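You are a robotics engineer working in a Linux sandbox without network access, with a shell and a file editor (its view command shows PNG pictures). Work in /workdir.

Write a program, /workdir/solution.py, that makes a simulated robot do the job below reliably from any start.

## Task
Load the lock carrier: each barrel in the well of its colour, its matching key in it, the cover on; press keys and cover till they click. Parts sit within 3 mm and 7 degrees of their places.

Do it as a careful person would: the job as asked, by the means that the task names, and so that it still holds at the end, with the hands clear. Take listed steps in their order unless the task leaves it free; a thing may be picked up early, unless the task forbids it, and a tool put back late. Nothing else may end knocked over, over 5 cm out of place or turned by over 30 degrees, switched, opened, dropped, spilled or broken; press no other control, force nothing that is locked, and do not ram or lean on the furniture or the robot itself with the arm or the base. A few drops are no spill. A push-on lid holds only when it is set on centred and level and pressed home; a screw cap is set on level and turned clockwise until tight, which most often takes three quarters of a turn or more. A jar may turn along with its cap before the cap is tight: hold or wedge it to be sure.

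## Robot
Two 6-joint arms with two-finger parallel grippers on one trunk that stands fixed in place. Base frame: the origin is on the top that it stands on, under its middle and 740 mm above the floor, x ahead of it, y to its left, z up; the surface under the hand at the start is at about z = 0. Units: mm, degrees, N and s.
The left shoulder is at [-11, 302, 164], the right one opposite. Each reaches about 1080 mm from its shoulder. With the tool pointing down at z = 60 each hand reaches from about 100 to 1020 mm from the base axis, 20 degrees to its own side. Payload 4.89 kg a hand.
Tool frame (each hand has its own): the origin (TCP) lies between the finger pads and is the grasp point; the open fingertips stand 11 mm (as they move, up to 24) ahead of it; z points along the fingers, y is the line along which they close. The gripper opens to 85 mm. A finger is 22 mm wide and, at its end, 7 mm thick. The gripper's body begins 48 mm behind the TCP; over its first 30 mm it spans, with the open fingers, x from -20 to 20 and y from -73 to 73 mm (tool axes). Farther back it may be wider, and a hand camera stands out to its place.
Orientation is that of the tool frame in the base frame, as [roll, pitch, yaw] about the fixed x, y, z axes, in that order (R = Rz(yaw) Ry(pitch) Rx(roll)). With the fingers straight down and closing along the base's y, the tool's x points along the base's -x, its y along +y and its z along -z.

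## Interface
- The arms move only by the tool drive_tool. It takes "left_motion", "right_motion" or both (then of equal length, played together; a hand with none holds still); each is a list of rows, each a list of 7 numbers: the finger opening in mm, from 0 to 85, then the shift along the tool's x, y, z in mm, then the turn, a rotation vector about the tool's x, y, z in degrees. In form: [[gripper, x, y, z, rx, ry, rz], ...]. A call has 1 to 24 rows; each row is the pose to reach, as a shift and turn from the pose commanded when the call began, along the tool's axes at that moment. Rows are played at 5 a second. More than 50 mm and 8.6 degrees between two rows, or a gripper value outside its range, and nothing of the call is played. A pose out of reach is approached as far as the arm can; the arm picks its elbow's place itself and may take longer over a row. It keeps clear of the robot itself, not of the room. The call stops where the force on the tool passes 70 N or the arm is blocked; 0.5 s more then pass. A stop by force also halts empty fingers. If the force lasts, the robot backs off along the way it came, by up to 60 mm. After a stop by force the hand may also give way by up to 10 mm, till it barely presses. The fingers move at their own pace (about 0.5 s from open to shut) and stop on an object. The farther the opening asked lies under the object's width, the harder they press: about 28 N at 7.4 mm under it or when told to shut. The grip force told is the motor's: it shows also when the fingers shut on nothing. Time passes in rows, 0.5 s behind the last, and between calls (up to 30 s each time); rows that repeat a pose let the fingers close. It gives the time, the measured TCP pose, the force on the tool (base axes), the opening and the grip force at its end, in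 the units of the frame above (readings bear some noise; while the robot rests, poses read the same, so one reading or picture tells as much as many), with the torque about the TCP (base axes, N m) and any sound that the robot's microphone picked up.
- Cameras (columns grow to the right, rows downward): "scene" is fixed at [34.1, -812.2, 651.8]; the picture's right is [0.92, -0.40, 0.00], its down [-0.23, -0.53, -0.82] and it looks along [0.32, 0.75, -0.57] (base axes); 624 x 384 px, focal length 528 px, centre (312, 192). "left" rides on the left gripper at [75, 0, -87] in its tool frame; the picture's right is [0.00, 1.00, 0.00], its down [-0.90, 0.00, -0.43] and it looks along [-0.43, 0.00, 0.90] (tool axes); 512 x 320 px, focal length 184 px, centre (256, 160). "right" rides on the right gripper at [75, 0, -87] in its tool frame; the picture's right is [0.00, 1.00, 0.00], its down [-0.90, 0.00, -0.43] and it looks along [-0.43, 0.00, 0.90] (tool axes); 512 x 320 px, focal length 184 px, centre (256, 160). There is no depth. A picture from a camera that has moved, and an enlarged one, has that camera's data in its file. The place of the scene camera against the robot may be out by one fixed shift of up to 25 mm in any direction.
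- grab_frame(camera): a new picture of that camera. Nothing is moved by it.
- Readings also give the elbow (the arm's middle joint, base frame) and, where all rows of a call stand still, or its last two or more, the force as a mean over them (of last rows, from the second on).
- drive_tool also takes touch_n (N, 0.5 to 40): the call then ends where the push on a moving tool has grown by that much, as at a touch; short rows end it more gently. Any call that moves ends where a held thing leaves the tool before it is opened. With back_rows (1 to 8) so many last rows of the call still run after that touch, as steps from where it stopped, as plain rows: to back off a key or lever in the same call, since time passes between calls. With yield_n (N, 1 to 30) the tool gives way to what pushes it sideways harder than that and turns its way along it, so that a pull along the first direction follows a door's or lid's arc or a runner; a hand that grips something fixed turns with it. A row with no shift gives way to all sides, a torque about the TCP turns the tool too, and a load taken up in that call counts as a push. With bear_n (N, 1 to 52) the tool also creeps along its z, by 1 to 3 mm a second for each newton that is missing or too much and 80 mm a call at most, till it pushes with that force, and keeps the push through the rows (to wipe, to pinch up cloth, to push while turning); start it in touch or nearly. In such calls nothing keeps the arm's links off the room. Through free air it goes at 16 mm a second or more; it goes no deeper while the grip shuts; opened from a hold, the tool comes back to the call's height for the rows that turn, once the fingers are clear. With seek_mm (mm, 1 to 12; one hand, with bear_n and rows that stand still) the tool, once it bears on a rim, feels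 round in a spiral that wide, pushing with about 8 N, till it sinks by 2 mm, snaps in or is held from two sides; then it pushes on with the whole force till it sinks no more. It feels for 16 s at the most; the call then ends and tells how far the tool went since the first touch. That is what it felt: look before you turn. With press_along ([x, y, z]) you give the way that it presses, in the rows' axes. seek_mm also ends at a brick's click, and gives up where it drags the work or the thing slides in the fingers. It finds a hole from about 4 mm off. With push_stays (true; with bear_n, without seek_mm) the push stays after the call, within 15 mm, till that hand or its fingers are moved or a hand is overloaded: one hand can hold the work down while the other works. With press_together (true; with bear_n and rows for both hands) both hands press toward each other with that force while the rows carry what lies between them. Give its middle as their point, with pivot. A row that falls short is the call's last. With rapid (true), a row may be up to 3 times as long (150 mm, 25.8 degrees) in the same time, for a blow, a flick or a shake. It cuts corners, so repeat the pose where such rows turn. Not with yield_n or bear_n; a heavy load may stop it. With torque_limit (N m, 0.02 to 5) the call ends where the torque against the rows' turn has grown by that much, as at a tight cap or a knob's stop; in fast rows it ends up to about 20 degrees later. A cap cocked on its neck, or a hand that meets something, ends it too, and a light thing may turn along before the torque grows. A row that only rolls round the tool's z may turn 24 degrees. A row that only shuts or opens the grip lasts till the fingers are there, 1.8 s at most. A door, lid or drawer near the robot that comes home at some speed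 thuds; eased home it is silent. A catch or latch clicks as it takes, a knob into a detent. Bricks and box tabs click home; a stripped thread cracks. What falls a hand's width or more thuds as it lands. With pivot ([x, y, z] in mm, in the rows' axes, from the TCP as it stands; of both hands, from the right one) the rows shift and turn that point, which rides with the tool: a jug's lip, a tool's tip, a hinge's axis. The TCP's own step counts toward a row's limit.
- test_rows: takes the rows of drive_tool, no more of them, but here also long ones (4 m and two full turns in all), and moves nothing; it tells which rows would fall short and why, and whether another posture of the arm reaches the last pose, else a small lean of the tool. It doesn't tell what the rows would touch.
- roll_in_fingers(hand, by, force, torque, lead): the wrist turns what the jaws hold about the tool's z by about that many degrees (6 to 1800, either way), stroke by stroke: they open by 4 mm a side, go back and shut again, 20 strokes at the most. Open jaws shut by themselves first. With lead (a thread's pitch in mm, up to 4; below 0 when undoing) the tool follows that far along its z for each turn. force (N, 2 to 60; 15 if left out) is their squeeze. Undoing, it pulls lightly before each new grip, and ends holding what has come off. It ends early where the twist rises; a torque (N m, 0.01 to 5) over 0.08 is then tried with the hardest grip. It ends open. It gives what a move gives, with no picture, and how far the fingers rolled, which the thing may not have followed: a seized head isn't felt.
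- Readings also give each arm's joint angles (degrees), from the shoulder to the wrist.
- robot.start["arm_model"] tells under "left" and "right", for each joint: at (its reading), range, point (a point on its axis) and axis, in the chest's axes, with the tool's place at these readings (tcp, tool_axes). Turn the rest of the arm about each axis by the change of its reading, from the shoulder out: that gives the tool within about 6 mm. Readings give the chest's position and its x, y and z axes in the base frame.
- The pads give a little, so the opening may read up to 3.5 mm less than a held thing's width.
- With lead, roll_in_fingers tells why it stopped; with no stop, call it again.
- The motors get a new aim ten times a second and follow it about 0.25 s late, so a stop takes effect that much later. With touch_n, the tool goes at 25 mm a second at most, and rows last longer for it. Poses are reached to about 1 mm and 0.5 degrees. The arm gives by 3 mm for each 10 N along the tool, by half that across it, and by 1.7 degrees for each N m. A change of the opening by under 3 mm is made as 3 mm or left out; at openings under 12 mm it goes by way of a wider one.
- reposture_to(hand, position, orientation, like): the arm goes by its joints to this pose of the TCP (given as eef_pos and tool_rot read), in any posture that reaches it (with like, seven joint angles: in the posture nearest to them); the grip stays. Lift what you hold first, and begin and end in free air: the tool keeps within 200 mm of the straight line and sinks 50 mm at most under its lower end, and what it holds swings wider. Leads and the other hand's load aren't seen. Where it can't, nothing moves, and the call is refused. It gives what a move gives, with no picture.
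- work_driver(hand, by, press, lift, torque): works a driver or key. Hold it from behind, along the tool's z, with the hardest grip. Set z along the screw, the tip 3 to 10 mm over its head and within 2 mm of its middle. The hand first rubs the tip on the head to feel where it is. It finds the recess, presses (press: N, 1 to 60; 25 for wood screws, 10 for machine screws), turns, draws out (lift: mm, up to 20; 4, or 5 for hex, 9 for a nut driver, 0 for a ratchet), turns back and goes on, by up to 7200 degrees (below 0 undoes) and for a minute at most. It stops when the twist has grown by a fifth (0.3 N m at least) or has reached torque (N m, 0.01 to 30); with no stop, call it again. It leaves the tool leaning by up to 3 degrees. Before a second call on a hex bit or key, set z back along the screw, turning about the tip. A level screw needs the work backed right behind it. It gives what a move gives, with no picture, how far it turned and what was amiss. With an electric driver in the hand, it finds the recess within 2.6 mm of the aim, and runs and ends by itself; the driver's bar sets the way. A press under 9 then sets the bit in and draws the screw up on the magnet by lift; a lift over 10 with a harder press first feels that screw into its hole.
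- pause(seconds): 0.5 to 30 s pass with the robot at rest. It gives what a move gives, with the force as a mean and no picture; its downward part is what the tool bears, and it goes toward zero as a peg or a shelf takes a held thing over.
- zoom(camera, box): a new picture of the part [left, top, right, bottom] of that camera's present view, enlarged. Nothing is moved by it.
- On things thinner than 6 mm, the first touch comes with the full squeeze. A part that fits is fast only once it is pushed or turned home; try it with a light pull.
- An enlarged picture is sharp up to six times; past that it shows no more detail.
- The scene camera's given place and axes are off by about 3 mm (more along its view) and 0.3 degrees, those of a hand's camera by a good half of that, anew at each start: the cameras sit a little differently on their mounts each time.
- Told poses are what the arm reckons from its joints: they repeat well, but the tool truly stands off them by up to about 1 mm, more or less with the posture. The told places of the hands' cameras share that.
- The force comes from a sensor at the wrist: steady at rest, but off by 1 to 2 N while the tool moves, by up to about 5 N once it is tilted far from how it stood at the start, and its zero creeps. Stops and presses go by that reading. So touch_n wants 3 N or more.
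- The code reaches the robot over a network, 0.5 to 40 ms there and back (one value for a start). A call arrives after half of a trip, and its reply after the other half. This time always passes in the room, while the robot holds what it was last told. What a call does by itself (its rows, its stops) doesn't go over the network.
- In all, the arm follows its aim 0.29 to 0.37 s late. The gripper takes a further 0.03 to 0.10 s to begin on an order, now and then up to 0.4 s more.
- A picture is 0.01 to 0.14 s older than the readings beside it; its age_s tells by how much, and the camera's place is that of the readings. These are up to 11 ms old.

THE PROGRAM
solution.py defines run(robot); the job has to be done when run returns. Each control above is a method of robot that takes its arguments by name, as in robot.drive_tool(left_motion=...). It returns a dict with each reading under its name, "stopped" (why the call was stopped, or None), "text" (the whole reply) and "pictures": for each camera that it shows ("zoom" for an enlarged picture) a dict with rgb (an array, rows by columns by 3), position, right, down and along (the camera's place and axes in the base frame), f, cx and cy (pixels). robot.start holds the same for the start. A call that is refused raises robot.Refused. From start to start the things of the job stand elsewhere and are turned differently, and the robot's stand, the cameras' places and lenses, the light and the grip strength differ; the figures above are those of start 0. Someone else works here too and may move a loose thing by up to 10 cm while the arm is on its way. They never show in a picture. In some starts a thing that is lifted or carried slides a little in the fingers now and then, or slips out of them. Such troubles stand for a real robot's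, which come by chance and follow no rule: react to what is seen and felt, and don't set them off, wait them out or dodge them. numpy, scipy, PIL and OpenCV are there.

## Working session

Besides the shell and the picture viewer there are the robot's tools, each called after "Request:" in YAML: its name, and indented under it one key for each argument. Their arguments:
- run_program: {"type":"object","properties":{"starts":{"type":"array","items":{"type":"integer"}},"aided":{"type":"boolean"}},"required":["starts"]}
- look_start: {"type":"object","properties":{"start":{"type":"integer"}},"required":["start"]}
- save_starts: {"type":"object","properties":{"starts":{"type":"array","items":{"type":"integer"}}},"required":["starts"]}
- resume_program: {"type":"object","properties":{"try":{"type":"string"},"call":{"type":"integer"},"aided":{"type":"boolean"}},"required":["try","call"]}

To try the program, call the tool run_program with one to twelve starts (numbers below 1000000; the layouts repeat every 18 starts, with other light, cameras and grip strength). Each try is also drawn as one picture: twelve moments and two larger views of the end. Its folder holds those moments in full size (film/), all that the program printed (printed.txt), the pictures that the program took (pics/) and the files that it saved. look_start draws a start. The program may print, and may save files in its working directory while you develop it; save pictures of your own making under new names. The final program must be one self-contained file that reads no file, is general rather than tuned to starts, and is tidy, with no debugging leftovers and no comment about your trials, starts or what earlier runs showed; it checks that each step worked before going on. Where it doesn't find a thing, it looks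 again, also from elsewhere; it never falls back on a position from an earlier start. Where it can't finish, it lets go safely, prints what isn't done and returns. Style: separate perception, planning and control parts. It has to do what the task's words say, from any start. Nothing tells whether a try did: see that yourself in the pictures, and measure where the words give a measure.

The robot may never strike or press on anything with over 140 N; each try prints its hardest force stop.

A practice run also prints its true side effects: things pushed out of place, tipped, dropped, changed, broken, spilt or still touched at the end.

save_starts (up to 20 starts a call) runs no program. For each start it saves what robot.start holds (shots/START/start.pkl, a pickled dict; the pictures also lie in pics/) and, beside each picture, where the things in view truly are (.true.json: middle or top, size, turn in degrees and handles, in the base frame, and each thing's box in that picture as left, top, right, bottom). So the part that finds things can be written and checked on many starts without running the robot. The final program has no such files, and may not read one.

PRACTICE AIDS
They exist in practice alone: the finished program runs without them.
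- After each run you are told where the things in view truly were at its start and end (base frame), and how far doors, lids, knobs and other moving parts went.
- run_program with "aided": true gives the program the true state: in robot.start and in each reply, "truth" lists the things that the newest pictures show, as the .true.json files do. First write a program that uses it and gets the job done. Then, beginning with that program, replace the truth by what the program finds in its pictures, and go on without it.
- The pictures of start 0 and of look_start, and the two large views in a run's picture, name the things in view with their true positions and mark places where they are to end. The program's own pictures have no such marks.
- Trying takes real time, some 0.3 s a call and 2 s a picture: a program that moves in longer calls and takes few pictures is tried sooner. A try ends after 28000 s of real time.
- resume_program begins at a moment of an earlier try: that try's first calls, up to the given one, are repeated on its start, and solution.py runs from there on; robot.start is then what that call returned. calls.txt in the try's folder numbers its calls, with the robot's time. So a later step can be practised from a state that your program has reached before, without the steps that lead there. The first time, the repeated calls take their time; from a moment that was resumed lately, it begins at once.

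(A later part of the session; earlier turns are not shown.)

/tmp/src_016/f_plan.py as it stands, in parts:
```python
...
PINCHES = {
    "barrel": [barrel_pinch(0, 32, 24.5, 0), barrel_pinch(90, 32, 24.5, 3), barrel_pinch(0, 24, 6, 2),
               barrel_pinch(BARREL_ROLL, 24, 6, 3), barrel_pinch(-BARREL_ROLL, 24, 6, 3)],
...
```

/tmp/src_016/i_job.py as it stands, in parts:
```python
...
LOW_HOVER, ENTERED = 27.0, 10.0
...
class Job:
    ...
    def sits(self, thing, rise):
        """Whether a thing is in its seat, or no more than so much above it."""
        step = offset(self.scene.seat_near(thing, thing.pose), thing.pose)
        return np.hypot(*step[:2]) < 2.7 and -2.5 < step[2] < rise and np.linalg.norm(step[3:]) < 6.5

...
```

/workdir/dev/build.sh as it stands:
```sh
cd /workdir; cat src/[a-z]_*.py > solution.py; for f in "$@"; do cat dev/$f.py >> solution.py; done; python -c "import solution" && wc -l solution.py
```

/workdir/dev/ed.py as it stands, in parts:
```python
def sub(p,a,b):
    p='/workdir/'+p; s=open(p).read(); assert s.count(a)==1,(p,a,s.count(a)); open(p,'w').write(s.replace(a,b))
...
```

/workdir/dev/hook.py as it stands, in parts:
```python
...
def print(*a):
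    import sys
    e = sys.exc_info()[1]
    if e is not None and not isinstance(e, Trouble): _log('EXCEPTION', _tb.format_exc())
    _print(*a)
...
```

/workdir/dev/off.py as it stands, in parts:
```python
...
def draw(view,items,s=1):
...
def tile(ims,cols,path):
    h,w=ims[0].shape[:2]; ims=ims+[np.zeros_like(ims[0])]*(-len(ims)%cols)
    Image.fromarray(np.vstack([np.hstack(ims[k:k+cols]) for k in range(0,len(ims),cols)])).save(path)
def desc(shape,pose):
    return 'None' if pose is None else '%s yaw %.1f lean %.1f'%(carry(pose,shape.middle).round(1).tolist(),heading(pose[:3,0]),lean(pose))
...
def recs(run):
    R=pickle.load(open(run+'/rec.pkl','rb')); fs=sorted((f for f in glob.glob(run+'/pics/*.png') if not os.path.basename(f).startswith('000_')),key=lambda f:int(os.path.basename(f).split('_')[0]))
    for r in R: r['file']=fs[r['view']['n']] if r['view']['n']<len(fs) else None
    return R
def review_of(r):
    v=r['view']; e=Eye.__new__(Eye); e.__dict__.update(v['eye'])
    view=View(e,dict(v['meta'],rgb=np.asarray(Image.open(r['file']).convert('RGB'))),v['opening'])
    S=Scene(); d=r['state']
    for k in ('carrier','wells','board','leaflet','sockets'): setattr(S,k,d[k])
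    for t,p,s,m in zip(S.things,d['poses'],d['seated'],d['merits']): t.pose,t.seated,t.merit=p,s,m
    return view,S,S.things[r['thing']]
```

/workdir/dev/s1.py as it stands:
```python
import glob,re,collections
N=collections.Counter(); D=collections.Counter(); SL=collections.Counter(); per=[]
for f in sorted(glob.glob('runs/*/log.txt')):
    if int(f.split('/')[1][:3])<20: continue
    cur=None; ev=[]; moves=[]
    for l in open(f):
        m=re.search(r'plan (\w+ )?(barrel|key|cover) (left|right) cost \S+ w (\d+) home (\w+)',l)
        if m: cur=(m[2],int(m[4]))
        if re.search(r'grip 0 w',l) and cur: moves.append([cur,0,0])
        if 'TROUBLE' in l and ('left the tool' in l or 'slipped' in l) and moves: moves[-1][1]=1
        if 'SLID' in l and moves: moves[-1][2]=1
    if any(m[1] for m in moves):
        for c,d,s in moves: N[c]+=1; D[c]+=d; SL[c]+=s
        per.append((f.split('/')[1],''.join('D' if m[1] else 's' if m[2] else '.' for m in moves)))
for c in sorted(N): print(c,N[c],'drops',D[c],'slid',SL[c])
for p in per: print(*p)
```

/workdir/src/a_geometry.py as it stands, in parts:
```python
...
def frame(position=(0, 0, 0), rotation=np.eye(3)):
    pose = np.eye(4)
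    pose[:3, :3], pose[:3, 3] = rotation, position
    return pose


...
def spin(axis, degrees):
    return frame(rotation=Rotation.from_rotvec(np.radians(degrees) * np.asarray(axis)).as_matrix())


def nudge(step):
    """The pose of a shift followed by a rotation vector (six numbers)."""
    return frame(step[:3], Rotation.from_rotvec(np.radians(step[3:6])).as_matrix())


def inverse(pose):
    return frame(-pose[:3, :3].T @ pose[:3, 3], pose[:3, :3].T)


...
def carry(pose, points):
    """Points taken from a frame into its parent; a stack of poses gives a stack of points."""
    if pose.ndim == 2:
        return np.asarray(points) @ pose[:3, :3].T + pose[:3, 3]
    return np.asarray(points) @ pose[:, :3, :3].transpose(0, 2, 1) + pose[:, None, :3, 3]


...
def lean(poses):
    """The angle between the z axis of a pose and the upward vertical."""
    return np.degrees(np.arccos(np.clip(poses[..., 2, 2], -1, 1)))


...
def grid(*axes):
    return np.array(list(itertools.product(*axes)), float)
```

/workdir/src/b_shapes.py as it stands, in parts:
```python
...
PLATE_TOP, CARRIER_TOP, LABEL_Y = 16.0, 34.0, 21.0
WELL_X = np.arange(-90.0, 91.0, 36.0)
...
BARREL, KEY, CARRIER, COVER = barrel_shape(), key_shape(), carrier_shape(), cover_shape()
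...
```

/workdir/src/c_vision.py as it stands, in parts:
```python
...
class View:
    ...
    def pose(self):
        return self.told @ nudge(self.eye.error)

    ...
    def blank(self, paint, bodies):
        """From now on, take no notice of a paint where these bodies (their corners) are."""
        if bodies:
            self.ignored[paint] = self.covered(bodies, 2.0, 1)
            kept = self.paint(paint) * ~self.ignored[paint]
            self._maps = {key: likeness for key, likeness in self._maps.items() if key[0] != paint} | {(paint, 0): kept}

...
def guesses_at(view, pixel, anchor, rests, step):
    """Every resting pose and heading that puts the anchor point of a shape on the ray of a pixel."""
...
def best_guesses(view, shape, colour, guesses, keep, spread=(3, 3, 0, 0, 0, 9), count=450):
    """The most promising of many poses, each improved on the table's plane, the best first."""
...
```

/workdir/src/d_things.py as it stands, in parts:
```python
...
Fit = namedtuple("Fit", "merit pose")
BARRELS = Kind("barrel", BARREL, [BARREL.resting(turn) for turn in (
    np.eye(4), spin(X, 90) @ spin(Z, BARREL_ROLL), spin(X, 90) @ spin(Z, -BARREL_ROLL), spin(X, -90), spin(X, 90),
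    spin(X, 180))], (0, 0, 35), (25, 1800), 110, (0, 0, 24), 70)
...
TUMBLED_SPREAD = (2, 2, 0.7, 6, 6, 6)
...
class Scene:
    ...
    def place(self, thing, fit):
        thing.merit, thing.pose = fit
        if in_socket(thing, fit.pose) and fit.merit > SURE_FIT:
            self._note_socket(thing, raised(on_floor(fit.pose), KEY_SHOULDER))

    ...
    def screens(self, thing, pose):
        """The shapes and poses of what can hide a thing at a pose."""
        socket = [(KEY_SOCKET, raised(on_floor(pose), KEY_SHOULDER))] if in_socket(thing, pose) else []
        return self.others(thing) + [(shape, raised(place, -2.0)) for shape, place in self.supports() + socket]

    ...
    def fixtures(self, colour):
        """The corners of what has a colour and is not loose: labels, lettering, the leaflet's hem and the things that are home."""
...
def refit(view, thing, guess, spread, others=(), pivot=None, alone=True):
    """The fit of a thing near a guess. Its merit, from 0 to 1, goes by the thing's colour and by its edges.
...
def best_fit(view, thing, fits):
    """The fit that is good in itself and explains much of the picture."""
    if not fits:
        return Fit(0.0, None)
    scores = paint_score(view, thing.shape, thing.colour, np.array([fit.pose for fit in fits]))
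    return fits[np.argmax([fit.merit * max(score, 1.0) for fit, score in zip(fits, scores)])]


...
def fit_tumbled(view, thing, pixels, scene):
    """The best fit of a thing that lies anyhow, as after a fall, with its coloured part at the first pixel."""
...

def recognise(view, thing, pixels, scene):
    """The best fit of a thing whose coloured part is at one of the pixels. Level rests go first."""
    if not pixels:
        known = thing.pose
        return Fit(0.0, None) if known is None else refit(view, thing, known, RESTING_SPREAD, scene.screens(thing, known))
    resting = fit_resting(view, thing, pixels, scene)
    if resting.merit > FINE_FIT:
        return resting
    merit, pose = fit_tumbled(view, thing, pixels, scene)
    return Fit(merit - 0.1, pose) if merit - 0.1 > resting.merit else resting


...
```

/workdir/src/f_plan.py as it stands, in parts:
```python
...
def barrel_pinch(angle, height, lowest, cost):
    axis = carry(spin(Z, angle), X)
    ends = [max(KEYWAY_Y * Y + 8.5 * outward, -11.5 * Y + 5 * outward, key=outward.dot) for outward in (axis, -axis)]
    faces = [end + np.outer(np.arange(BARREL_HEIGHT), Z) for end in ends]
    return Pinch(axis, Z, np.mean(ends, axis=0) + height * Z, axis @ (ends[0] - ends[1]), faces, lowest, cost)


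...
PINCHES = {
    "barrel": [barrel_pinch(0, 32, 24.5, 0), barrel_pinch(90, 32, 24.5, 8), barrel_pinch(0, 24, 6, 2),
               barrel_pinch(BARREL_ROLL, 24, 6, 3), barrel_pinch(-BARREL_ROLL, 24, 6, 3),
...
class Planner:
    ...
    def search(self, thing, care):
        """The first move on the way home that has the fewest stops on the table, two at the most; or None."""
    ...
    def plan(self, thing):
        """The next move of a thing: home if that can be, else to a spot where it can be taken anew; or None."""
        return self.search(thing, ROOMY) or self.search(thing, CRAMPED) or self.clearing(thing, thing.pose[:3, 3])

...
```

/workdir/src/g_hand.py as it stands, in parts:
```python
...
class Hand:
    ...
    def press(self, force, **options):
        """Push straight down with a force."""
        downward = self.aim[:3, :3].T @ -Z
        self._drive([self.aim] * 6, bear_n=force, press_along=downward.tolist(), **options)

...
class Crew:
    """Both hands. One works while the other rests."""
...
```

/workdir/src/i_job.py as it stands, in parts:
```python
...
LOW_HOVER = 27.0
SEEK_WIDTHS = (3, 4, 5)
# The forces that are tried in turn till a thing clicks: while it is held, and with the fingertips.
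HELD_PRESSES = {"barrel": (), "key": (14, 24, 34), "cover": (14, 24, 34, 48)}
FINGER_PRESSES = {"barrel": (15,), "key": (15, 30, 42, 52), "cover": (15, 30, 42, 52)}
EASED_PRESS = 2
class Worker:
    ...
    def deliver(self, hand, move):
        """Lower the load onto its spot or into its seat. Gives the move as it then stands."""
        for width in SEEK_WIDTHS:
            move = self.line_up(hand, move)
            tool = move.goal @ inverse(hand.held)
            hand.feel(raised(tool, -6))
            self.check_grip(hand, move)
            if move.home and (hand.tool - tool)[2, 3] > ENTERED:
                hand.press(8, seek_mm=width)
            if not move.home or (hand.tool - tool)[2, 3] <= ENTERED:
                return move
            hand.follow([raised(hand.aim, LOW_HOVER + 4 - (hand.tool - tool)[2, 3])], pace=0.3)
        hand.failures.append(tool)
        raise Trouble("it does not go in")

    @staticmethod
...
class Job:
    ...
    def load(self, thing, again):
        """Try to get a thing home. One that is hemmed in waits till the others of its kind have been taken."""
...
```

```bash
cd /workdir; grep -n -m1 -B22 -A60 "seek_mm" runs/034_start264/log.txt | cut -c1-200
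```

```text
50-[76 t137]   feel True off [0.4, -0.5, 5.5] rot [0.1, -0.2, -0.0] f [-0.2, 0.8, 0.4] w 16.8 clicks 0
51-[77 t139]   grip 24 w 23.8 moved [0.0, 0.0, 0.0] f [-0.3, 0.4, 0.5]
52-[80 t142]       fit_seated error [-0.3, 0.4, -0.6] lean 0/0
53-[80 t142]   place red barrel 0.81 [283.7, -84.6, 36.4] yaw -153 lean 0 seat [0.1, 0.0, -0.1, 0.0, 0.1, -0.3]
54-[80 t142] plan blue barrel left cost 9.4 w 17 home True tilt-in-thing 15 goal [252.0, -101.0, 16.0] tool lean 15 cpu 1.9
55-[85 t152]       recognise error [0.5, 0.1, 0.0] lean 90/90
56-[85 t152]   weak cover 0.29 [303.0, 283.0, 35.0]
57-[85 t152]   place cover 0.29 [290.5, 242.1, 37.0] yaw 178 lean 90 seat -
58-[86 t152]       recognise error [-0.1, 0.5, -0.5] lean 0/0
59-[86 t152]   place blue barrel 0.72 [197.9, 125.5, 29.5] yaw 42 lean 0 seat -
60-[86 t152] plan blue barrel left cost 6.7 w 17 home True tilt-in-thing 15 goal [252.0, -101.0, 16.0] tool lean 15 cpu 1.9
61-[90 t164]   feel False off [0.5, 0.5, 0.1] rot [0.0, -0.1, -0.0] f [-0.5, 0.2, 1.3] w 30.7 clicks 0
62-[91 t165]   grip 0 w 16.8 moved [0.3, 0.3, 0.1] f [-0.6, 0.3, 1.1]
63-[97 t177]   held blue barrel 0.66 SLID [-0.1, -0.3, 1.7, 0.1, -3.8, 0.7]
64-[97 t177]       fit_held error [0.6, -1.7, -2.6] lean 4/0
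65-[98 t177]   onward left cost 3.8 w 17 home True tilt-in-thing 19 goal [252.0, -101.0, 16.0] tool lean 19
66-[100 t182]   feel False off [0.1, 0.6, -0.1] rot [0.0, -0.1, 0.1] f [0.2, -0.3, -1.1] w 16.8 clicks 0
67-[101 t182]   held blue barrel 0.68  [0.0, -0.0, -0.0, 0.0, 0.1, 0.2]
68-[101 t182]       fit_held error [0.3, -0.5, -2.3] lean 0/4
69-[102 t182]   onward left cost 3.8 w 17 home True tilt-in-thing 19 goal [252.0, -101.0, 16.0] tool lean 19
70-[104 t186]   feel True off [0.3, -0.7, 20.3] rot [-0.1, -0.0, -0.2] f [0.2, -1.2, -0.2] w 16.8 clicks 0
71-[105 t193]   STOPPED stopped in row 6 (left hand): it sank and bears again, or is held from two sides; the commanded pose is now the measured one
72:[105 t193]   press 8 {'seek_mm': 3} moved [3.0, -5.0, -6.9] f [1.0, -2.0, -0.3] clicks 0
73-[106 t194]   grip 24 w 23.8 moved [0.0, 0.0, -0.1] f [0.2, -0.7, -0.1]
74-[109 t198]   place blue barrel 0.24 [251.5, -100.7, 36.5] yaw -152 lean 0 seat [0.2, -0.3, 0.0, 0.1, 0.0, -0.1]
75-[109 t198] TROUBLE it is not seen in its place
76-[113 t200]       fit_seated error [-2.6, 4.9, -6.0] lean 0/23
77-[113 t200]   place blue barrel 0.28 [251.4, -101.1, 41.0] yaw -152 lean 0 seat [0.2, -0.2, 4.5, 0.1, -0.0, 0.2]
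78-[118 t207]   place blue barrel 0.22 [252.9, -100.7, 37.3] yaw -155 lean 0 seat [-0.7, -0.2, 0.8, 0.2, -0.0, -3.0]
79-[123 t212]   weak cover 0.12 [280.0, -75.0, 35.0]
80-[124 t212]       recognise error [13.3, 3.8, 3.5] lean 90/23
81-[124 t212]   weak blue key 0.33 [253.0, -103.0, 35.0]
82-[125 t212]       recognise error [-0.4, 1.4, -0.0] lean 0/0
83-[125 t212]   place purple key 0.72 [226.6, -277.6, 32.0] yaw 85 lean 0 seat -
84-[127 t212]   weak cover 0.09 [274.0, -64.0, 35.0]
85-[128 t212]       recognise error [13.3, 3.8, 3.5] lean 90/23
86-[128 t212]   weak blue key 0.32 [253.0, -103.0, 35.0]
87-[128 t212] visited (np.float64(272.40340835907233), np.float64(-140.76889682057848), 0) board [309.2, 155.0, 4.5] yaw 90 lean 0 leaflet [482.0, -92.0] missing ['blue barrel']
88-[133 t243]       recognise error [13.3, 4.0, 3.5] lean 90/23
89-[133 t243]   weak blue key 0.35 [254.0, -104.0, 35.0]
90-[135 t243]   weak cover 0.11 [281.0, -77.0, 35.0]
91-[136 t243]       recognise error [13.5, 3.9, 3.5] lean 90/23
92-[136 t243]   weak blue key 0.35 [253.0, -103.0, 35.0]
93-[136 t243] visited (np.float64(272.40340835907233), np.float64(-140.76889682057848), 100) board [309.2, 155.0, 4.5] yaw 90 lean 0 leaflet [482.0, -92.0] missing ['blue barrel']
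94-[142 t270]   weak cover 0.12 [280.0, -75.0, 35.0]
95-[143 t270]       recognise error [12.9, 3.1, 3.5] lean 90/23
96-[143 t270]   weak blue key 0.32 [253.0, -103.0, 35.0]
97-[145 t270]       recognise error [13.1, 3.3, 3.5] lean 90/23
98-[145 t270]   weak blue key 0.32 [254.0, -111.0, 35.0]
99-[145 t270] visited (np.float64(272.40340835907233), np.float64(-140.76889682057848), -100) board [309.2, 155.0, 4.5] yaw 90 lean 0 leaflet [482.0, -92.0] missing ['blue barrel']
100-[150 t292]   weak cover 0.08 [283.0, -87.0, 35.0]
101-[151 t292]       recognise error [11.2, 8.3, 3.5] lean 90/23
102-[151 t292]   weak blue key 0.28 [248.0, -108.0, 35.0]
103-[152 t292] visited (340, -60, 0) board [309.2, 155.0, 4.5] yaw 90 lean 0 leaflet [482.0, -92.0] missing ['blue barrel']
104-[157 t305]       recognise error [0.0, 0.9, -0.0] lean 90/90
105-[157 t305]   place cover 0.73 [290.0, 242.9, 37.0] yaw 178 lean 90 seat -
106-[158 t305] visited (320, 190, 0) board [308.1, 156.2, 4.5] yaw 90 lean 0 leaflet [482.0, -92.0] missing ['blue barrel']
107-[163 t310]       recognise error [4.3, -1.4, 12.6] lean 30/23
108-[163 t310]   place blue barrel 0.54 [258.3, -107.4, 59.6] yaw -155 lean 30 seat -
109-[165 t310]       recognise error [3.5, -1.7, 12.6] lean 30/23
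110-[166 t310]       recognise error [3.5, -1.8, 12.6] lean 30/23
111-[166 t310] visited (320, -290, 0) board [310.2, 154.4, 4.5] yaw 90 lean 0 leaflet [482.0, -92.0] missing []
112-[166 t310] plan blue barrel left cost 7.7 w 17 home True tilt-in-thing 15 goal [252.0, -101.0, 16.0] tool lean 15 cpu 1.5
113-[170 t337]       recognise error [-12.5, -8.4, 3.5] lean 90/23
114-[170 t337]   weak blue barrel 0.38 [260.0, -115.0, 72.0]
115-[170 t337]   place blue barrel 0.38 [241.5, -114.4, 50.5] yaw 118 lean 90 seat -
116-[170 t337] plan blue barrel right cost 18.1 w 17 home True tilt-in-thing 30 goal [252.0, -101.0, 16.0] tool lean 30 cpu 0.5
117-[183 t360]   calibrate 3 [0.99, -0.47, 1.53, 0.0, 0.0, -0.0] 0.13
118-[183 t360]   carrier [203.3, -126.6, 17.0] yaw -152 lean 0 [1.3, -0.4, 0.2]
119-[187 t364]       recognise error [1.7, 5.7, -5.9] lean 90/23
120-[187 t364]   weak blue barrel 0.30 [254.0, -108.0, 51.0]
121-[187 t364]   place blue barrel 0.30 [255.7, -100.3, 41.1] yaw -38 lean 90 seat -
122-[187 t364] plan blue barrel left cost 17.2 w 33 home False tilt-in-thing 45 goal [240.0, 0.0, 0.0] tool lean 45 cpu 3.4
123-[189 t377] TROUBLE the left arm finds no way
124-[189 t377] plan blue barrel left cost 16.8 w 33 home False tilt-in-thing 60 goal [300.0, 90.0, 9.0] tool lean 60 cpu 3.2
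125-[189 t377] TROUBLE the left arm finds no way
126-[189 t377] plan blue barrel left cost 18.1 w 33 home False tilt-in-thing 75 goal [300.0, 90.0, 9.0] tool lean 75 cpu 3.0
127-[193 t388]   weak blue barrel 0.23 [247.0, -112.0, 41.0]
128-[193 t388] TROUBLE it is no longer where it was
129-[198 t398]       fit_seated error [-2.3, 4.5, -1.7] lean 0/23
130-[198 t398]   place blue barrel 0.29 [251.7, -101.5, 45.3] yaw -152 lean 0 seat [0.2, -0.1, 8.8, 0.1, -0.0, -0.0]
131-[203 t406]   place blue barrel 0.22 [252.9, -100.8, 37.2] yaw -155 lean 0 seat [-0.7, -0.3, 0.7, 0.1, -0.0, -3.1]
132-[206 t411]   GONE cover [890.0, 19.0, 44.0]
```

```bash
cd /workdir; python dev/s1.py; cat > dev/s4.py <<'E'
import glob,re,collections
import numpy as np
st=collections.defaultdict(list)
for f in sorted(glob.glob('runs/0[23]*/log.txt')):
    if int(f[5:8])<26: continue
    L=open(f).read().splitlines(); cur=None; last=None
    for i,l in enumerate(L):
        m=re.search(r'plan (\w+ )?(barrel|key|cover) \w+ cost \S+ w (\d+) home (\w+)',l)
        if m: cur=(m[2],int(m[3]))
        m=re.search(r'onward \w+ cost \S+ w \d+ home (\w+)',l)
        if m: home=m[1]=='True'
        m=re.search(r'feel True off \[(\S+), (\S+), (\S+)\]',l)
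        if m and cur and i>0 and 'onward' in L[i-1] and home:
            z=float(m[3])-6
            for l2 in L[i+1:i+3]:
                s=re.search(r"seek_mm.*moved \[(\S+), (\S+), (\S+)\]",l2)
                if s: z+=float(s[3])
            st[cur].append((round(z,1),f[5:17]))
for k in sorted(st):
    v=sorted(st[k]); print(k,len(v),np.percentile([a for a,b in v],[1,10,50,90,99]).round(1),v[:3],v[-5:])
E
python dev/s4.py
```

```text
('barrel', 17) 54 drops 5 slid 8
('barrel', 33) 101 drops 17 slid 14
('barrel', 41) 3 drops 0 slid 0
('cover', 14) 11 drops 0 slid 1
('cover', 70) 16 drops 1 slid 3
('key', 22) 91 drops 1 slid 15
024_start129 .sD..s..D
024_start142 ..ss.D...D...s.....
024_start143 ...D..s........s
027_start166 .s.s...D.s..s....
028_start183 .......D..ss...
028_start196 ......D............
032_start206 ..D..s.....s.....
032_start219 .D.D.D..sD....s....s
032_start231 .sD..sD....s.s.s....
032_start242 ....D.....s......
033_start129 s.D.s.......s...
033_start142 Ds..s..............
033_start219 ..D.D.ss.........
033_start231 ....s.D.....s.....
034_start242 .s.sD.s......s.s
034_start267 ..D.........s.s...Ds.
('barrel', 17) 141 [-1.7 -0.6 -0.1  0.3  6.9] [(-1.9, '034_start263'), (-1.7, '033_start239'), (-1.7, '034_start260')] [(0.7, '034_start270'), (1.5, '034_start242'), (6.1, '033_start142'), (7.4, '034_start264'), (7.7, '028_start186')]
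('barrel', 33) 116 [-1.1 -0.6  0.   0.8  9.7] [(-1.3, '032_start239'), (-1.1, '028_start195'), (-1.0, '032_start206')] [(6.5, '027_start166'), (7.1, '032_start224'), (7.8, '028_start192'), (10.0, '028_start186'), (10.1, '028_start183')]
('cover', 14) 31 [-1.2  1.   1.5  2.7  6.8] [(-1.5, '032_start219'), (-0.4, '026_start144'), (0.9, '034_start268')] [(2.3, '028_start193'), (2.7, '032_start201'), (3.6, '032_start191'), (3.7, '028_start192'), (8.2, '028_start186')]
('cover', 70) 9 [0.8 0.9 1.4 2.2 2.8] [(0.8, '033_start239'), (0.9, '034_start269'), (1.0, '034_start260')] [(1.4, '032_start242'), (1.5, '034_start242'), (2.0, '028_start185'), (2.0, '032_start206'), (2.9, '032_start224')]
('key', 22) 283 [ 1.4  4.7  5.6 11.1 12.8] [(0.4, '026_start148'), (0.5, '026_start148'), (0.7, '026_start155')] [(12.3, '026_start148'), (12.5, '026_start148'), (14.3, '027_start166'), (15.5, '026_start155'), (15.9, '026_start155')]
```

```bash
cd /workdir; cat dev/off.py; cat dev/v1.py; cat dev/ed.py
```

```text
import sys,time,json,glob,os; sys.path.insert(0,'/workdir/dev')
exec(''.join(open(f).read() for f in sorted(glob.glob('/workdir/src/[a-z]_*.py'))))
from tools import load
from PIL import Image
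MOUNT=frame((75,0,-87),np.array([[0,1,0],[-.9026,0,-.4305],[-.4305,0,.9026]]).T)
def mkeye(p):
    e=Eye(p,camera_pose(p)@inverse(MOUNT)); e.balance(p); return e
def draw(view,items,s=1):
    im=(np.clip(view.light,0,1)**(1/2.2)*255).astype('u1'); im=cv2.resize(im,None,fx=s,fy=s,interpolation=cv2.INTER_CUBIC)
    for shape,pose in items:
        if pose is None: continue
        sh=shape.visible_edges(carry(inverse(pose),view.position))
        P=shape.edge_points[sh]
        if shape is COVER: P=np.r_[P,np.concatenate([np.linspace(a,b,40) for a,b,_,_ in COVER.solids[1].edges()])]
        for u,v in view.project(carry(pose,P))*s:
            if 0<=u<im.shape[1] and 0<=v<im.shape[0]: im[int(v),int(u)]=(255,0,255)
    return im
def tile(ims,cols,path):
    h,w=ims[0].shape[:2]; ims=ims+[np.zeros_like(ims[0])]*(-len(ims)%cols)
    Image.fromarray(np.vstack([np.hstack(ims[k:k+cols]) for k in range(0,len(ims),cols)])).save(path)
def desc(shape,pose):
    return 'None' if pose is None else '%s yaw %.1f lean %.1f'%(carry(pose,shape.middle).round(1).tolist(),heading(pose[:3,0]),lean(pose))
import pickle
def recs(run):
    R=pickle.load(open(run+'/rec.pkl','rb')); fs=sorted((f for f in glob.glob(run+'/pics/*.png') if not os.path.basename(f).startswith('000_')),key=lambda f:int(os.path.basename(f).split('_')[0]))
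    for r in R: r['file']=fs[r['view']['n']] if r['view']['n']<len(fs) else None
    return R
def review_of(r):
    v=r['view']; e=Eye.__new__(Eye); e.__dict__.update(v['eye'])
    view=View(e,dict(v['meta'],rgb=np.asarray(Image.open(r['file']).convert('RGB'))),v['opening'])
    S=Scene(); d=r['state']
    for k in ('carrier','wells','board','leaflet','sockets'): setattr(S,k,d[k])
    for t,p,s,m in zip(S.things,d['poses'],d['seated'],d['merits']): t.pose,t.seated,t.merit=p,s,m
    return view,S,S.things[r['thing']]
exec(open('/workdir/dev/off.py').read())
R=recs(sys.argv[1]); calls=[int(x) for x in sys.argv[2:]]; ims=[]
for c in calls:
    r=[r for r in R if r['view']['call']==c][-1]; view,S,t=review_of(r)
    im=draw(view,[(t.shape,r['fit'][1])]); 
    if r['what']!='recognise':
        g=draw(view,[(t.shape,r['arg'])]); m=(g==(255,0,255)).all(-1); im[m]=(0,255,255)
    cv2.putText(im,'%d %s %.2f'%(c,r['what'],r['fit'][0]),(4,14),0,.5,(255,255,255),1); ims.append(im)
tile(ims,3,'/tmp/m.png')
def sub(p,a,b):
    p='/workdir/'+p; s=open(p).read(); assert s.count(a)==1,(p,a,s.count(a)); open(p,'w').write(s.replace(a,b))
def span(p,a,b,new):
    "replace from the start of a up to (not including) b"
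    p='/workdir/'+p; s=open(p).read(); assert s.count(a)==1,(p,a,s.count(a)); i=s.index(a); j=len(s) if b is None else s.index(b,i); open(p,'w').write(s[:i]+new+s[j:])
```

```bash
cd /workdir; python - <<'E'
exec(open('dev/ed.py').read())
sub('src/f_plan.py','barrel_pinch(90, 32, 24.5, 8)','barrel_pinch(90, 32, 24.5, 3)')
sub('src/d_things.py','''def recognise(view, thing, pixels, scene):''','''def fit_cocked(view, thing, pixels, scene):
    """The best fit of a barrel whose foot is in the mouth of any well, with its coloured part at the first pixel."""
    if thing.kind is not BARRELS or scene.carrier is None:
        return Fit(0.0, None)
    rests = [frame(rotation=scene.carrier[:3, :3]) @ spin(Z, turn) @ nudge((0, 0, z, *tilt, 0))
             for turn, z, *tilt in grid((0, 180), np.linspace(PLATE_TOP, CARRIER_TOP, 4), range(-30, 31, 10), (-15, 0, 15))]
    guesses = guesses_at(view, pixels[0], thing.kind.anchor, rests, 360)
    feet = carry(inverse(scene.carrier), guesses[:, :3, 3])
    guesses = guesses[(np.abs(feet[:, :1] - WELL_X).min(1) < 6) & (np.abs(feet[:, 1]) < 8)]
    poses = best_guesses(view, BARREL, thing.colour, guesses, 4, (1.5, 1.5, 1.5, 4, 4, 2)) if len(guesses) else []
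    return best_fit(view, thing, [refit(view, thing, pose, TUMBLED_SPREAD, scene.screens(thing, pose)) for pose in poses])


def recognise(view, thing, pixels, scene):''')
sub('src/d_things.py','''    merit, pose = fit_tumbled(view, thing, pixels, scene)
''','''    merit, pose = max((fit(view, thing, pixels, scene) for fit in (fit_tumbled, fit_cocked)), key=lambda fit: fit.merit)
''')
E
cat > dev/t28.py <<'E'
exec(open('/workdir/dev/off.py').read())
R=recs('runs/034_start264'); ims=[]
for r in R:
    if r['what']!='recognise' or not 105<r['view']['call']<450 or r['thing']!=1 or not r['arg']: continue
    view,S,t=review_of(r); view.blank(t.colour,S.fixtures(t.colour))
    t0=time.time(); f=fit_cocked(view,t,r['arg'],S)
    tr=r['true']
    print(r['view']['call'],'old %.2f'%r['fit'][0],'new %.2f'%f.merit,desc(BARREL,f.pose),tr and (tr['centre'],tr.get('tilt')),'%.1fs'%(time.time()-t0))
    if f.pose is not None and len(ims)<9: ims.append(draw(view,[(BARREL,f.pose)]))
tile(ims,3,'/tmp/m.png')
E
OMP_NUM_THREADS=1 python dev/t28.py
```

```text
124 old 0.31 new 0.78 [254.5, -105.6, 51.8] yaw -152.2 lean 22.6 ([254.0, -106.0, 47.0], 23) 0.6s
128 old 0.28 new 0.78 [254.6, -105.4, 44.5] yaw -152.3 lean 21.2 ([254.0, -106.0, 47.0], 23) 0.6s
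133 old 0.28 new 0.81 [254.8, -105.3, 45.7] yaw -152.1 lean 21.6 ([254.0, -106.0, 47.0], 23) 0.6s
136 old 0.29 new 0.81 [254.9, -105.3, 42.2] yaw -152.2 lean 20.7 ([254.0, -106.0, 47.0], 23) 0.6s
143 old 0.30 new 0.76 [254.7, -105.7, 45.9] yaw -152.2 lean 21.8 ([254.0, -106.0, 47.0], 23) 0.5s
145 old 0.27 new 0.76 [254.7, -105.7, 45.6] yaw -152.3 lean 21.5 ([254.0, -106.0, 47.0], 23) 0.5s
151 old 0.25 new 0.74 [254.4, -105.3, 45.7] yaw -152.4 lean 22.3 ([254.0, -106.0, 47.0], 23) 0.5s
163 old 0.54 new 0.63 [256.0, -105.2, 48.2] yaw -153.3 lean 24.3 ([254.0, -106.0, 47.0], 23) 0.5s
165 old 0.50 new 0.62 [256.5, -106.3, 51.9] yaw -153.5 lean 25.4 ([254.0, -106.0, 47.0], 23) 0.6s
166 old 0.50 new 0.63 [256.2, -105.6, 50.5] yaw -153.4 lean 25.7 ([254.0, -106.0, 47.0], 23) 0.5s
170 old 0.38 new 0.69 [254.3, -105.7, 46.2] yaw -152.5 lean 21.7 ([254.0, -106.0, 47.0], 23) 0.6s
187 old 0.30 new 0.73 [252.8, -106.4, 46.5] yaw -150.4 lean 22.0 ([254.0, -106.0, 47.0], 23) 0.5s
193 old 0.23 new 0.79 [253.8, -106.2, 47.2] yaw -151.9 lean 22.5 ([254.0, -106.0, 47.0], 23) 0.6s
208 old 0.32 new 0.75 [254.7, -105.7, 45.9] yaw -152.3 lean 21.3 ([254.0, -106.0, 47.0], 23) 0.5s
211 old 0.31 new 0.75 [254.7, -105.7, 46.3] yaw -152.3 lean 21.5 ([254.0, -106.0, 47.0], 23) 0.6s
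217 old 0.32 new 0.75 [255.0, -105.6, 44.8] yaw -152.6 lean 21.4 ([254.0, -106.0, 47.0], 23) 0.6s
220 old 0.36 new 0.73 [255.2, -105.8, 40.0] yaw -152.7 lean 20.8 ([254.0, -106.0, 47.0], 23) 0.6s
227 old 0.29 new 0.75 [254.9, -105.9, 41.2] yaw -152.8 lean 20.7 ([254.0, -106.0, 47.0], 23) 0.6s
229 old 0.29 new 0.76 [254.6, -105.8, 45.6] yaw -152.5 lean 21.6 ([254.0, -106.0, 47.0], 23) 0.6s
235 old 0.26 new 0.74 [254.5, -104.8, 46.8] yaw -152.4 lean 22.3 ([254.0, -106.0, 47.0], 23) 0.5s
247 old 0.49 new 0.62 [256.3, -106.0, 50.9] yaw -153.4 lean 25.4 ([254.0, -106.0, 47.0], 23) 0.5s
249 old 0.55 new 0.63 [256.0, -105.2, 48.3] yaw -153.4 lean 24.4 ([254.0, -106.0, 47.0], 23) 0.5s
250 old 0.56 new 0.61 [256.3, -105.8, 50.3] yaw -153.5 lean 25.2 ([254.0, -106.0, 47.0], 23) 0.5s
254 old 0.24 new 0.74 [254.2, -105.7, 46.9] yaw -152.5 lean 21.8 ([254.0, -106.0, 47.0], 23) 0.6s
268 old 0.25 new 0.75 [254.4, -105.2, 45.9] yaw -152.1 lean 22.5 ([254.0, -106.0, 47.0], 23) 0.6s
270 old 0.26 new 0.75 [254.7, -105.5, 47.3] yaw -152.2 lean 22.0 ([254.0, -106.0, 47.0], 23) 0.6s
276 old 0.25 new 0.80 [254.7, -105.2, 45.5] yaw -152.2 lean 21.9 ([254.0, -106.0, 47.0], 23) 0.6s
282 old 0.26 new 0.75 [254.8, -105.9, 47.1] yaw -152.4 lean 21.1 ([254.0, -106.0, 47.0], 23) 0.6s
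288 old 0.26 new 0.73 [254.6, -104.8, 46.3] yaw -152.5 lean 22.5 ([254.0, -106.0, 47.0], 23) 0.5s
299 old 0.49 new 0.56 [254.6, -105.3, 50.9] yaw -151.6 lean 28.7 ([254.0, -106.0, 47.0], 23) 0.6s
301 old 0.57 new 0.63 [256.3, -105.8, 50.6] yaw -153.5 lean 25.5 ([254.0, -106.0, 47.0], 23) 0.5s
305 old 0.47 new 0.68 [253.7, -105.4, 51.3] yaw -151.5 lean 28.2 ([254.0, -106.0, 47.0], 23) 0.6s
326 old 0.27 new 0.78 [256.9, -105.1, 50.8] yaw -149.8 lean 23.2 ([256.0, -105.0, 47.0], 24) 0.5s
328 old 0.36 new 0.78 [256.9, -105.0, 50.5] yaw -150.0 lean 23.4 ([256.0, -105.0, 47.0], 24) 0.5s
334 old 0.33 new 0.86 [256.5, -103.9, 44.5] yaw -150.0 lean 23.9 ([256.0, -105.0, 47.0], 24) 0.5s
340 old 0.43 new 0.76 [256.6, -104.2, 45.5] yaw -150.0 lean 23.9 ([256.0, -105.0, 47.0], 24) 0.5s
346 old 0.28 new 0.74 [256.6, -104.0, 46.6] yaw -150.1 lean 23.6 ([256.0, -105.0, 47.0], 24) 0.5s
357 old 0.46 new 0.72 [257.6, -105.4, 48.7] yaw -150.1 lean 23.8 ([256.0, -105.0, 47.0], 24) 0.5s
359 old 0.55 new 0.68 [258.1, -106.2, 50.5] yaw -150.2 lean 23.6 ([256.0, -105.0, 47.0], 24) 0.5s
363 old 0.30 new 0.77 [256.3, -104.1, 49.7] yaw -149.9 lean 24.1 ([256.0, -105.0, 47.0], 24) 0.7s
367 old 0.29 new 0.73 [258.4, -103.9, 43.8] yaw -151.7 lean 22.2 ([256.0, -105.0, 47.0], 24) 0.6s
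371 old 0.31 new 0.75 [253.4, -105.0, 43.7] yaw -149.9 lean 24.3 ([256.0, -105.0, 47.0], 24) 0.5s
375 old 0.32 new 0.75 [255.0, -105.4, 45.7] yaw -148.6 lean 23.5 ([256.0, -105.0, 47.0], 24) 0.5s
379 old 0.27 new 0.79 [256.4, -104.1, 46.8] yaw -150.4 lean 23.7 ([256.0, -105.0, 47.0], 24) 0.5s
393 old 0.28 new 0.77 [256.3, -104.5, 45.1] yaw -150.4 lean 22.4 ([256.0, -105.0, 47.0], 24) 0.6s
395 old 0.26 new 0.77 [256.4, -104.6, 43.9] yaw -150.4 lean 21.9 ([256.0, -105.0, 47.0], 24) 0.6s
400 old 0.28 new 0.85 [256.5, -104.3, 49.6] yaw -150.1 lean 23.9 ([256.0, -105.0, 47.0], 24) 0.6s
402 old 0.26 new 0.83 [256.4, -104.3, 50.3] yaw -150.1 lean 23.9 ([256.0, -105.0, 47.0], 24) 0.6s
408 old 0.25 new 0.77 [256.3, -104.7, 45.2] yaw -150.3 lean 22.3 ([256.0, -105.0, 47.0], 24) 0.6s
410 old 0.25 new 0.76 [256.4, -104.7, 40.3] yaw -150.4 lean 21.8 ([256.0, -105.0, 47.0], 24) 0.5s
415 old 0.27 new 0.77 [257.0, -103.6, 49.0] yaw -150.2 lean 23.7 ([256.0, -105.0, 47.0], 24) 0.6s
426 old 0.46 new 0.70 [256.7, -103.5, 45.3] yaw -149.9 lean 24.1 ([256.0, -105.0, 47.0], 24) 0.5s
428 old 0.55 new 0.67 [256.6, -103.5, 45.0] yaw -149.8 lean 24.0 ([256.0, -105.0, 47.0], 24) 0.5s
429 old 0.56 new 0.71 [257.1, -104.5, 47.2] yaw -150.0 lean 23.9 ([256.0, -105.0, 47.0], 24) 0.5s
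```

```bash
cd /workdir; cat dev/p6.py; python - <<'E'
exec(open('dev/ed.py').read())
sub('src/i_job.py','''            if move.home and (hand.tool - tool)[2, 3] > ENTERED:
                hand.press(8, seek_mm=width)
            if not move.home or (hand.tool - tool)[2, 3] <= ENTERED:
                return move
''','''            if not move.home or (hand.tool - tool)[2, 3] <= ENTERED:
                return move
            hand.press(8, seek_mm=width)
            if (hand.tool - tool)[2, 3] <= SUNK[hand.load.kind.name]:
                return move
''')
sub('src/i_job.py','''SEEK_WIDTHS = (3, 4, 5)
''','''SEEK_WIDTHS = (3, 4, 5)
# How high over its seat a thing may stay after feeling for it. Any higher, it may have swung in the fingers.
SUNK = {"barrel": 4.0, "key": 9.0, "cover": 9.0}
''')
E
cat > dev/t29.py <<'E'
exec(open('/workdir/dev/off.py').read())
import pickle
start=pickle.load(open('shots/200/start.pkl','rb'))
class Rb: pass
rb=Rb(); rb.start=start
R=recs('runs/034_start264')
for r in R:
    if r['what']!='recognise' or r['view']['call'] not in (124,170,220,305) or r['thing']!=1 or not r['arg']: continue
    view,S,t=review_of(r); view.blank(t.colour,S.fixtures(t.colour))
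    f=recognise(view,t,r['arg'],S); S.place(t,f); crew=Crew(rb,S)
    m=crew.planner.plan(t)
    print('%.2f'%f.merit,desc(BARREL,f.pose),S.sits(t,ENTERED),m and (m.hand.side,round(m.cost,1),m.width,m.home,round(180-lean(m.grasp)),round(180-lean(t.pose@m.grasp))))
E
OMP_NUM_THREADS=1 python dev/t29.py
```

```text
exec(open('/workdir/dev/p2.py').read())
for f in sys.argv[1:]:
    S,C=setup(f); P=C.planner; out=[]
    for t in S.things:
        if t.pose is None: out.append('?'); 
        else:
            S.place(t,Fit(1,t.pose)); seq=[]
            for _ in range(3):
                t0=time.time(); m=P.plan(t); seq.append(mv(m)+(' (%.0fs)'%(time.time()-t0) if time.time()-t0>3 else ''))
                if m is None or m.home: break
                t.pose=m.goal
            out.append(' > '.join(seq))
        t.pose=S.seats(t)[0]; t.seated=True
    print(f,' | '.join(out),flush=True)
0.68 [254.5, -105.6, 51.8] yaw -152.2 lean 22.6 False ('left', np.float64(5.8), np.float64(33.0), True, 0, 23)
0.59 [254.3, -105.7, 46.2] yaw -152.5 lean 21.7 False ('left', np.float64(5.8), np.float64(33.0), True, 0, 22)
0.63 [255.2, -105.8, 40.0] yaw -152.7 lean 20.8 False ('left', np.float64(6.6), np.float64(33.0), True, 0, 21)
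0.58 [253.7, -105.4, 51.3] yaw -151.5 lean 28.2 False ('left', np.float64(6.2), np.float64(33.0), True, 0, 28)
```

```bash
cd /workdir; sh dev/build.sh; python - <<'E'
import ast,re,collections
s=open('solution.py').read(); t=ast.parse(s)
words=collections.Counter(re.findall(r'[A-Za-z_]\w*',re.sub(r'"""[\s\S]*?"""|#.*','',s)))
for n in ast.walk(t):
    names=[]
    if isinstance(n,(ast.FunctionDef,ast.ClassDef)): names=[n.name]+([a.arg for a in n.args.args] if isinstance(n,ast.FunctionDef) else [])
    if isinstance(n,ast.Name) and isinstance(n.ctx,ast.Store): names=[n.id]
    if isinstance(n,ast.Attribute) and isinstance(n.ctx,ast.Store): names=[n.attr]
    for x in names:
        if words[x]<2: print('unused',x,n.lineno)
for f in ast.walk(t):
    if isinstance(f,ast.FunctionDef):
        loads={n.id for n in ast.walk(f) if isinstance(n,ast.Name) and isinstance(n.ctx,ast.Load)}
        stores={n.id for n in ast.walk(f) if isinstance(n,ast.Name) and isinstance(n.ctx,ast.Store)}|{a.arg for a in f.args.args}
        u=stores-loads-{'_','self'}
        if u: print('local unused',f.name,u)
L=s.splitlines(); print(collections.Counter(min(len(l)//5*5,150) for l in L if len(l)>110))
for i,l in enumerate(L,1):
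    if len(l)>120: print(i,len(l),l.strip()[:60])
E
```

```text
2290 solution.py
unused run 2283
Counter({110: 42, 120: 39, 115: 30, 125: 14, 130: 7, 135: 4})
291 121 return ring(8.5 - less, KEYWAY_Y), np.r_[ring(5 - less / 2, 
306 130 return [(rectangle(x, y, 26.1, 5.6), CARRIER_TOP) for y in (
327 122 return Shape([box((-95, 95), (-125, 125), (0, BOARD_TOP), "w
343 124 box((-33, 33), (-39, 39), (-KEY_SHOULDER, BOARD_TOP - KEY_SH
438 122 self.free = ~self.covered([carry(self.tool, solid.corners) f
496 123 return ramp(self.saturation, 0.26, 0.15) * ramp(self.level, 
506 121 return np.maximum(self._tinted(paint), 0.45 * ramp(self.leve
746 136 COVERS = Kind("cover", COVER, [COVER.resting(turn) for turn 
803 121 self.things = [Thing(kind, colour) for kind in (BARRELS, KEY
847 122 supports = [(CARRIER, self.carrier), (BOARD, self.board)] + 
878 124 return unsure | np.any([np.abs(self.ground(points, margin).m
890 128 return view.hidden(view.meet([pixel], 0.0), known + ([] if s
893 131 """The corners of what has a colour and is not loose: labels
935 124 rests = [raised(rest, height) for rest in kind.rests for hei
941 124 poses = best_guesses(view, shape, thing.colour, guesses, 7, 
943 134 fits = [refit(view, thing, pose, RESTING_SPREAD, scene.scree
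961 125 feet = points[np.min([points[:, 2], *(solid.distance(points)
972 127 poses = [improve(view, shape, colour, pose, (1, 1, 0, 4, 4, 
973 138 fits = [refit(view, thing, pose, TUMBLED_SPREAD, scene.scree
982 124 for turn, z, *tilt in grid((0, 180), np.linspace(PLATE_TOP, 
987 122 return best_fit(view, thing, [refit(view, thing, pose, TUMBL
994 122 return Fit(0.0, None) if known is None else refit(view, thin
1005 131 fits = [refit(view, thing, raised(seat, rise), SEATED_SPREAD
1052 121 return dict(zip(COLOURS, WELL_X[wells])) if len(set(wells)) 
1061 121 return max(np.trace(rows, k) for rows in (likeness, likeness
1084 123 pose, support = measure(view, CARRIER, guess, spread, expect
1091 122 pose, support = measure(view, BOARD, near, (9, 9, 1, 0.2, 0.
1138 123 TRUNK = [(np.array([0, 0, 0.0]), np.array([0, 0, 110.0]), 34
1252 128 """How far the arm stays from the rest of the robot, and fro
1278 123 """Tool poses that lift a load clear, step aside if the robo
1285 136 self.leeway(way).min() > LEAST_LEEWAY and self.passes(way[2:
1302 124 across = self.linkage.tools(ends[0] + share * (ends[1] - end
1304 128 if (leeway > min(LEAST_LEEWAY, leeway_at_start - 2) and self
1356 127 face = grid(np.linspace(-breadth, breadth, 9) / 2, np.linspa
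1357 125 return Pinch(axis, across, np.array(middle, float), width, [
1413 125 if length > 2.5 and min(solid.distance(carry(tool, hand_skin
1484 130 turns = sorted(itertools.product(range(-60, 61, 15), (10, 25
1485 129 tools = np.array([frame(point) @ spin(Z, facing + yaw) @ DOW
1500 121 picks.append((hand, room, Grasps(width, opening, grasps[np.i
1504 124 """The moves of a thing from a pose to any of the goals, by 
1514 123 totals += sight_costs(hand, tools) if home else np.linalg.no
1515 135 moves += [Move(total, hand, width, opening, grasp, goal, hom
1527 129 from_arms = np.min([np.linalg.norm((points - hand.linkage.ba
1528 121 poses = poses[(heights <= BOARD_TOP) & (scene.ground(core, -
1531 121 order = np.linalg.norm(poses[:, :2, 3] - (320, 0), axis=1) +
1587 126 for move in itertools.chain.from_iterable(self.set_downs(thi
1681 122 return "fall short" not in self.robot.test_rows(**self._rows
1703 121 count = next((k for k, pose in enumerate(poses[:24]) if apar
1742 125 corner = np.clip(np.round((PICTURE_SIZE - size) / 2 + self.e
1755 121 """Lift the hands above everything on the table, before any 
1898 133 things = [thing for thing in self.scene.things if thing.colo
1901 122 if any(thing.merit < enough for thing in things) and not sel
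1913 125 return max(((thing, recognise(view, thing, pixels, self.scen
2170 124 loose = [other for other in self.scene.things if other is no
2180 132 tools = np.array([frame(top) @ spin(Z, heading(thing.pose[:3
2217 122 """Whether a thing is seen in its seat and has clicked, or i
2274 128 silent = [thing.name for thing in self.scene.things if thing
```

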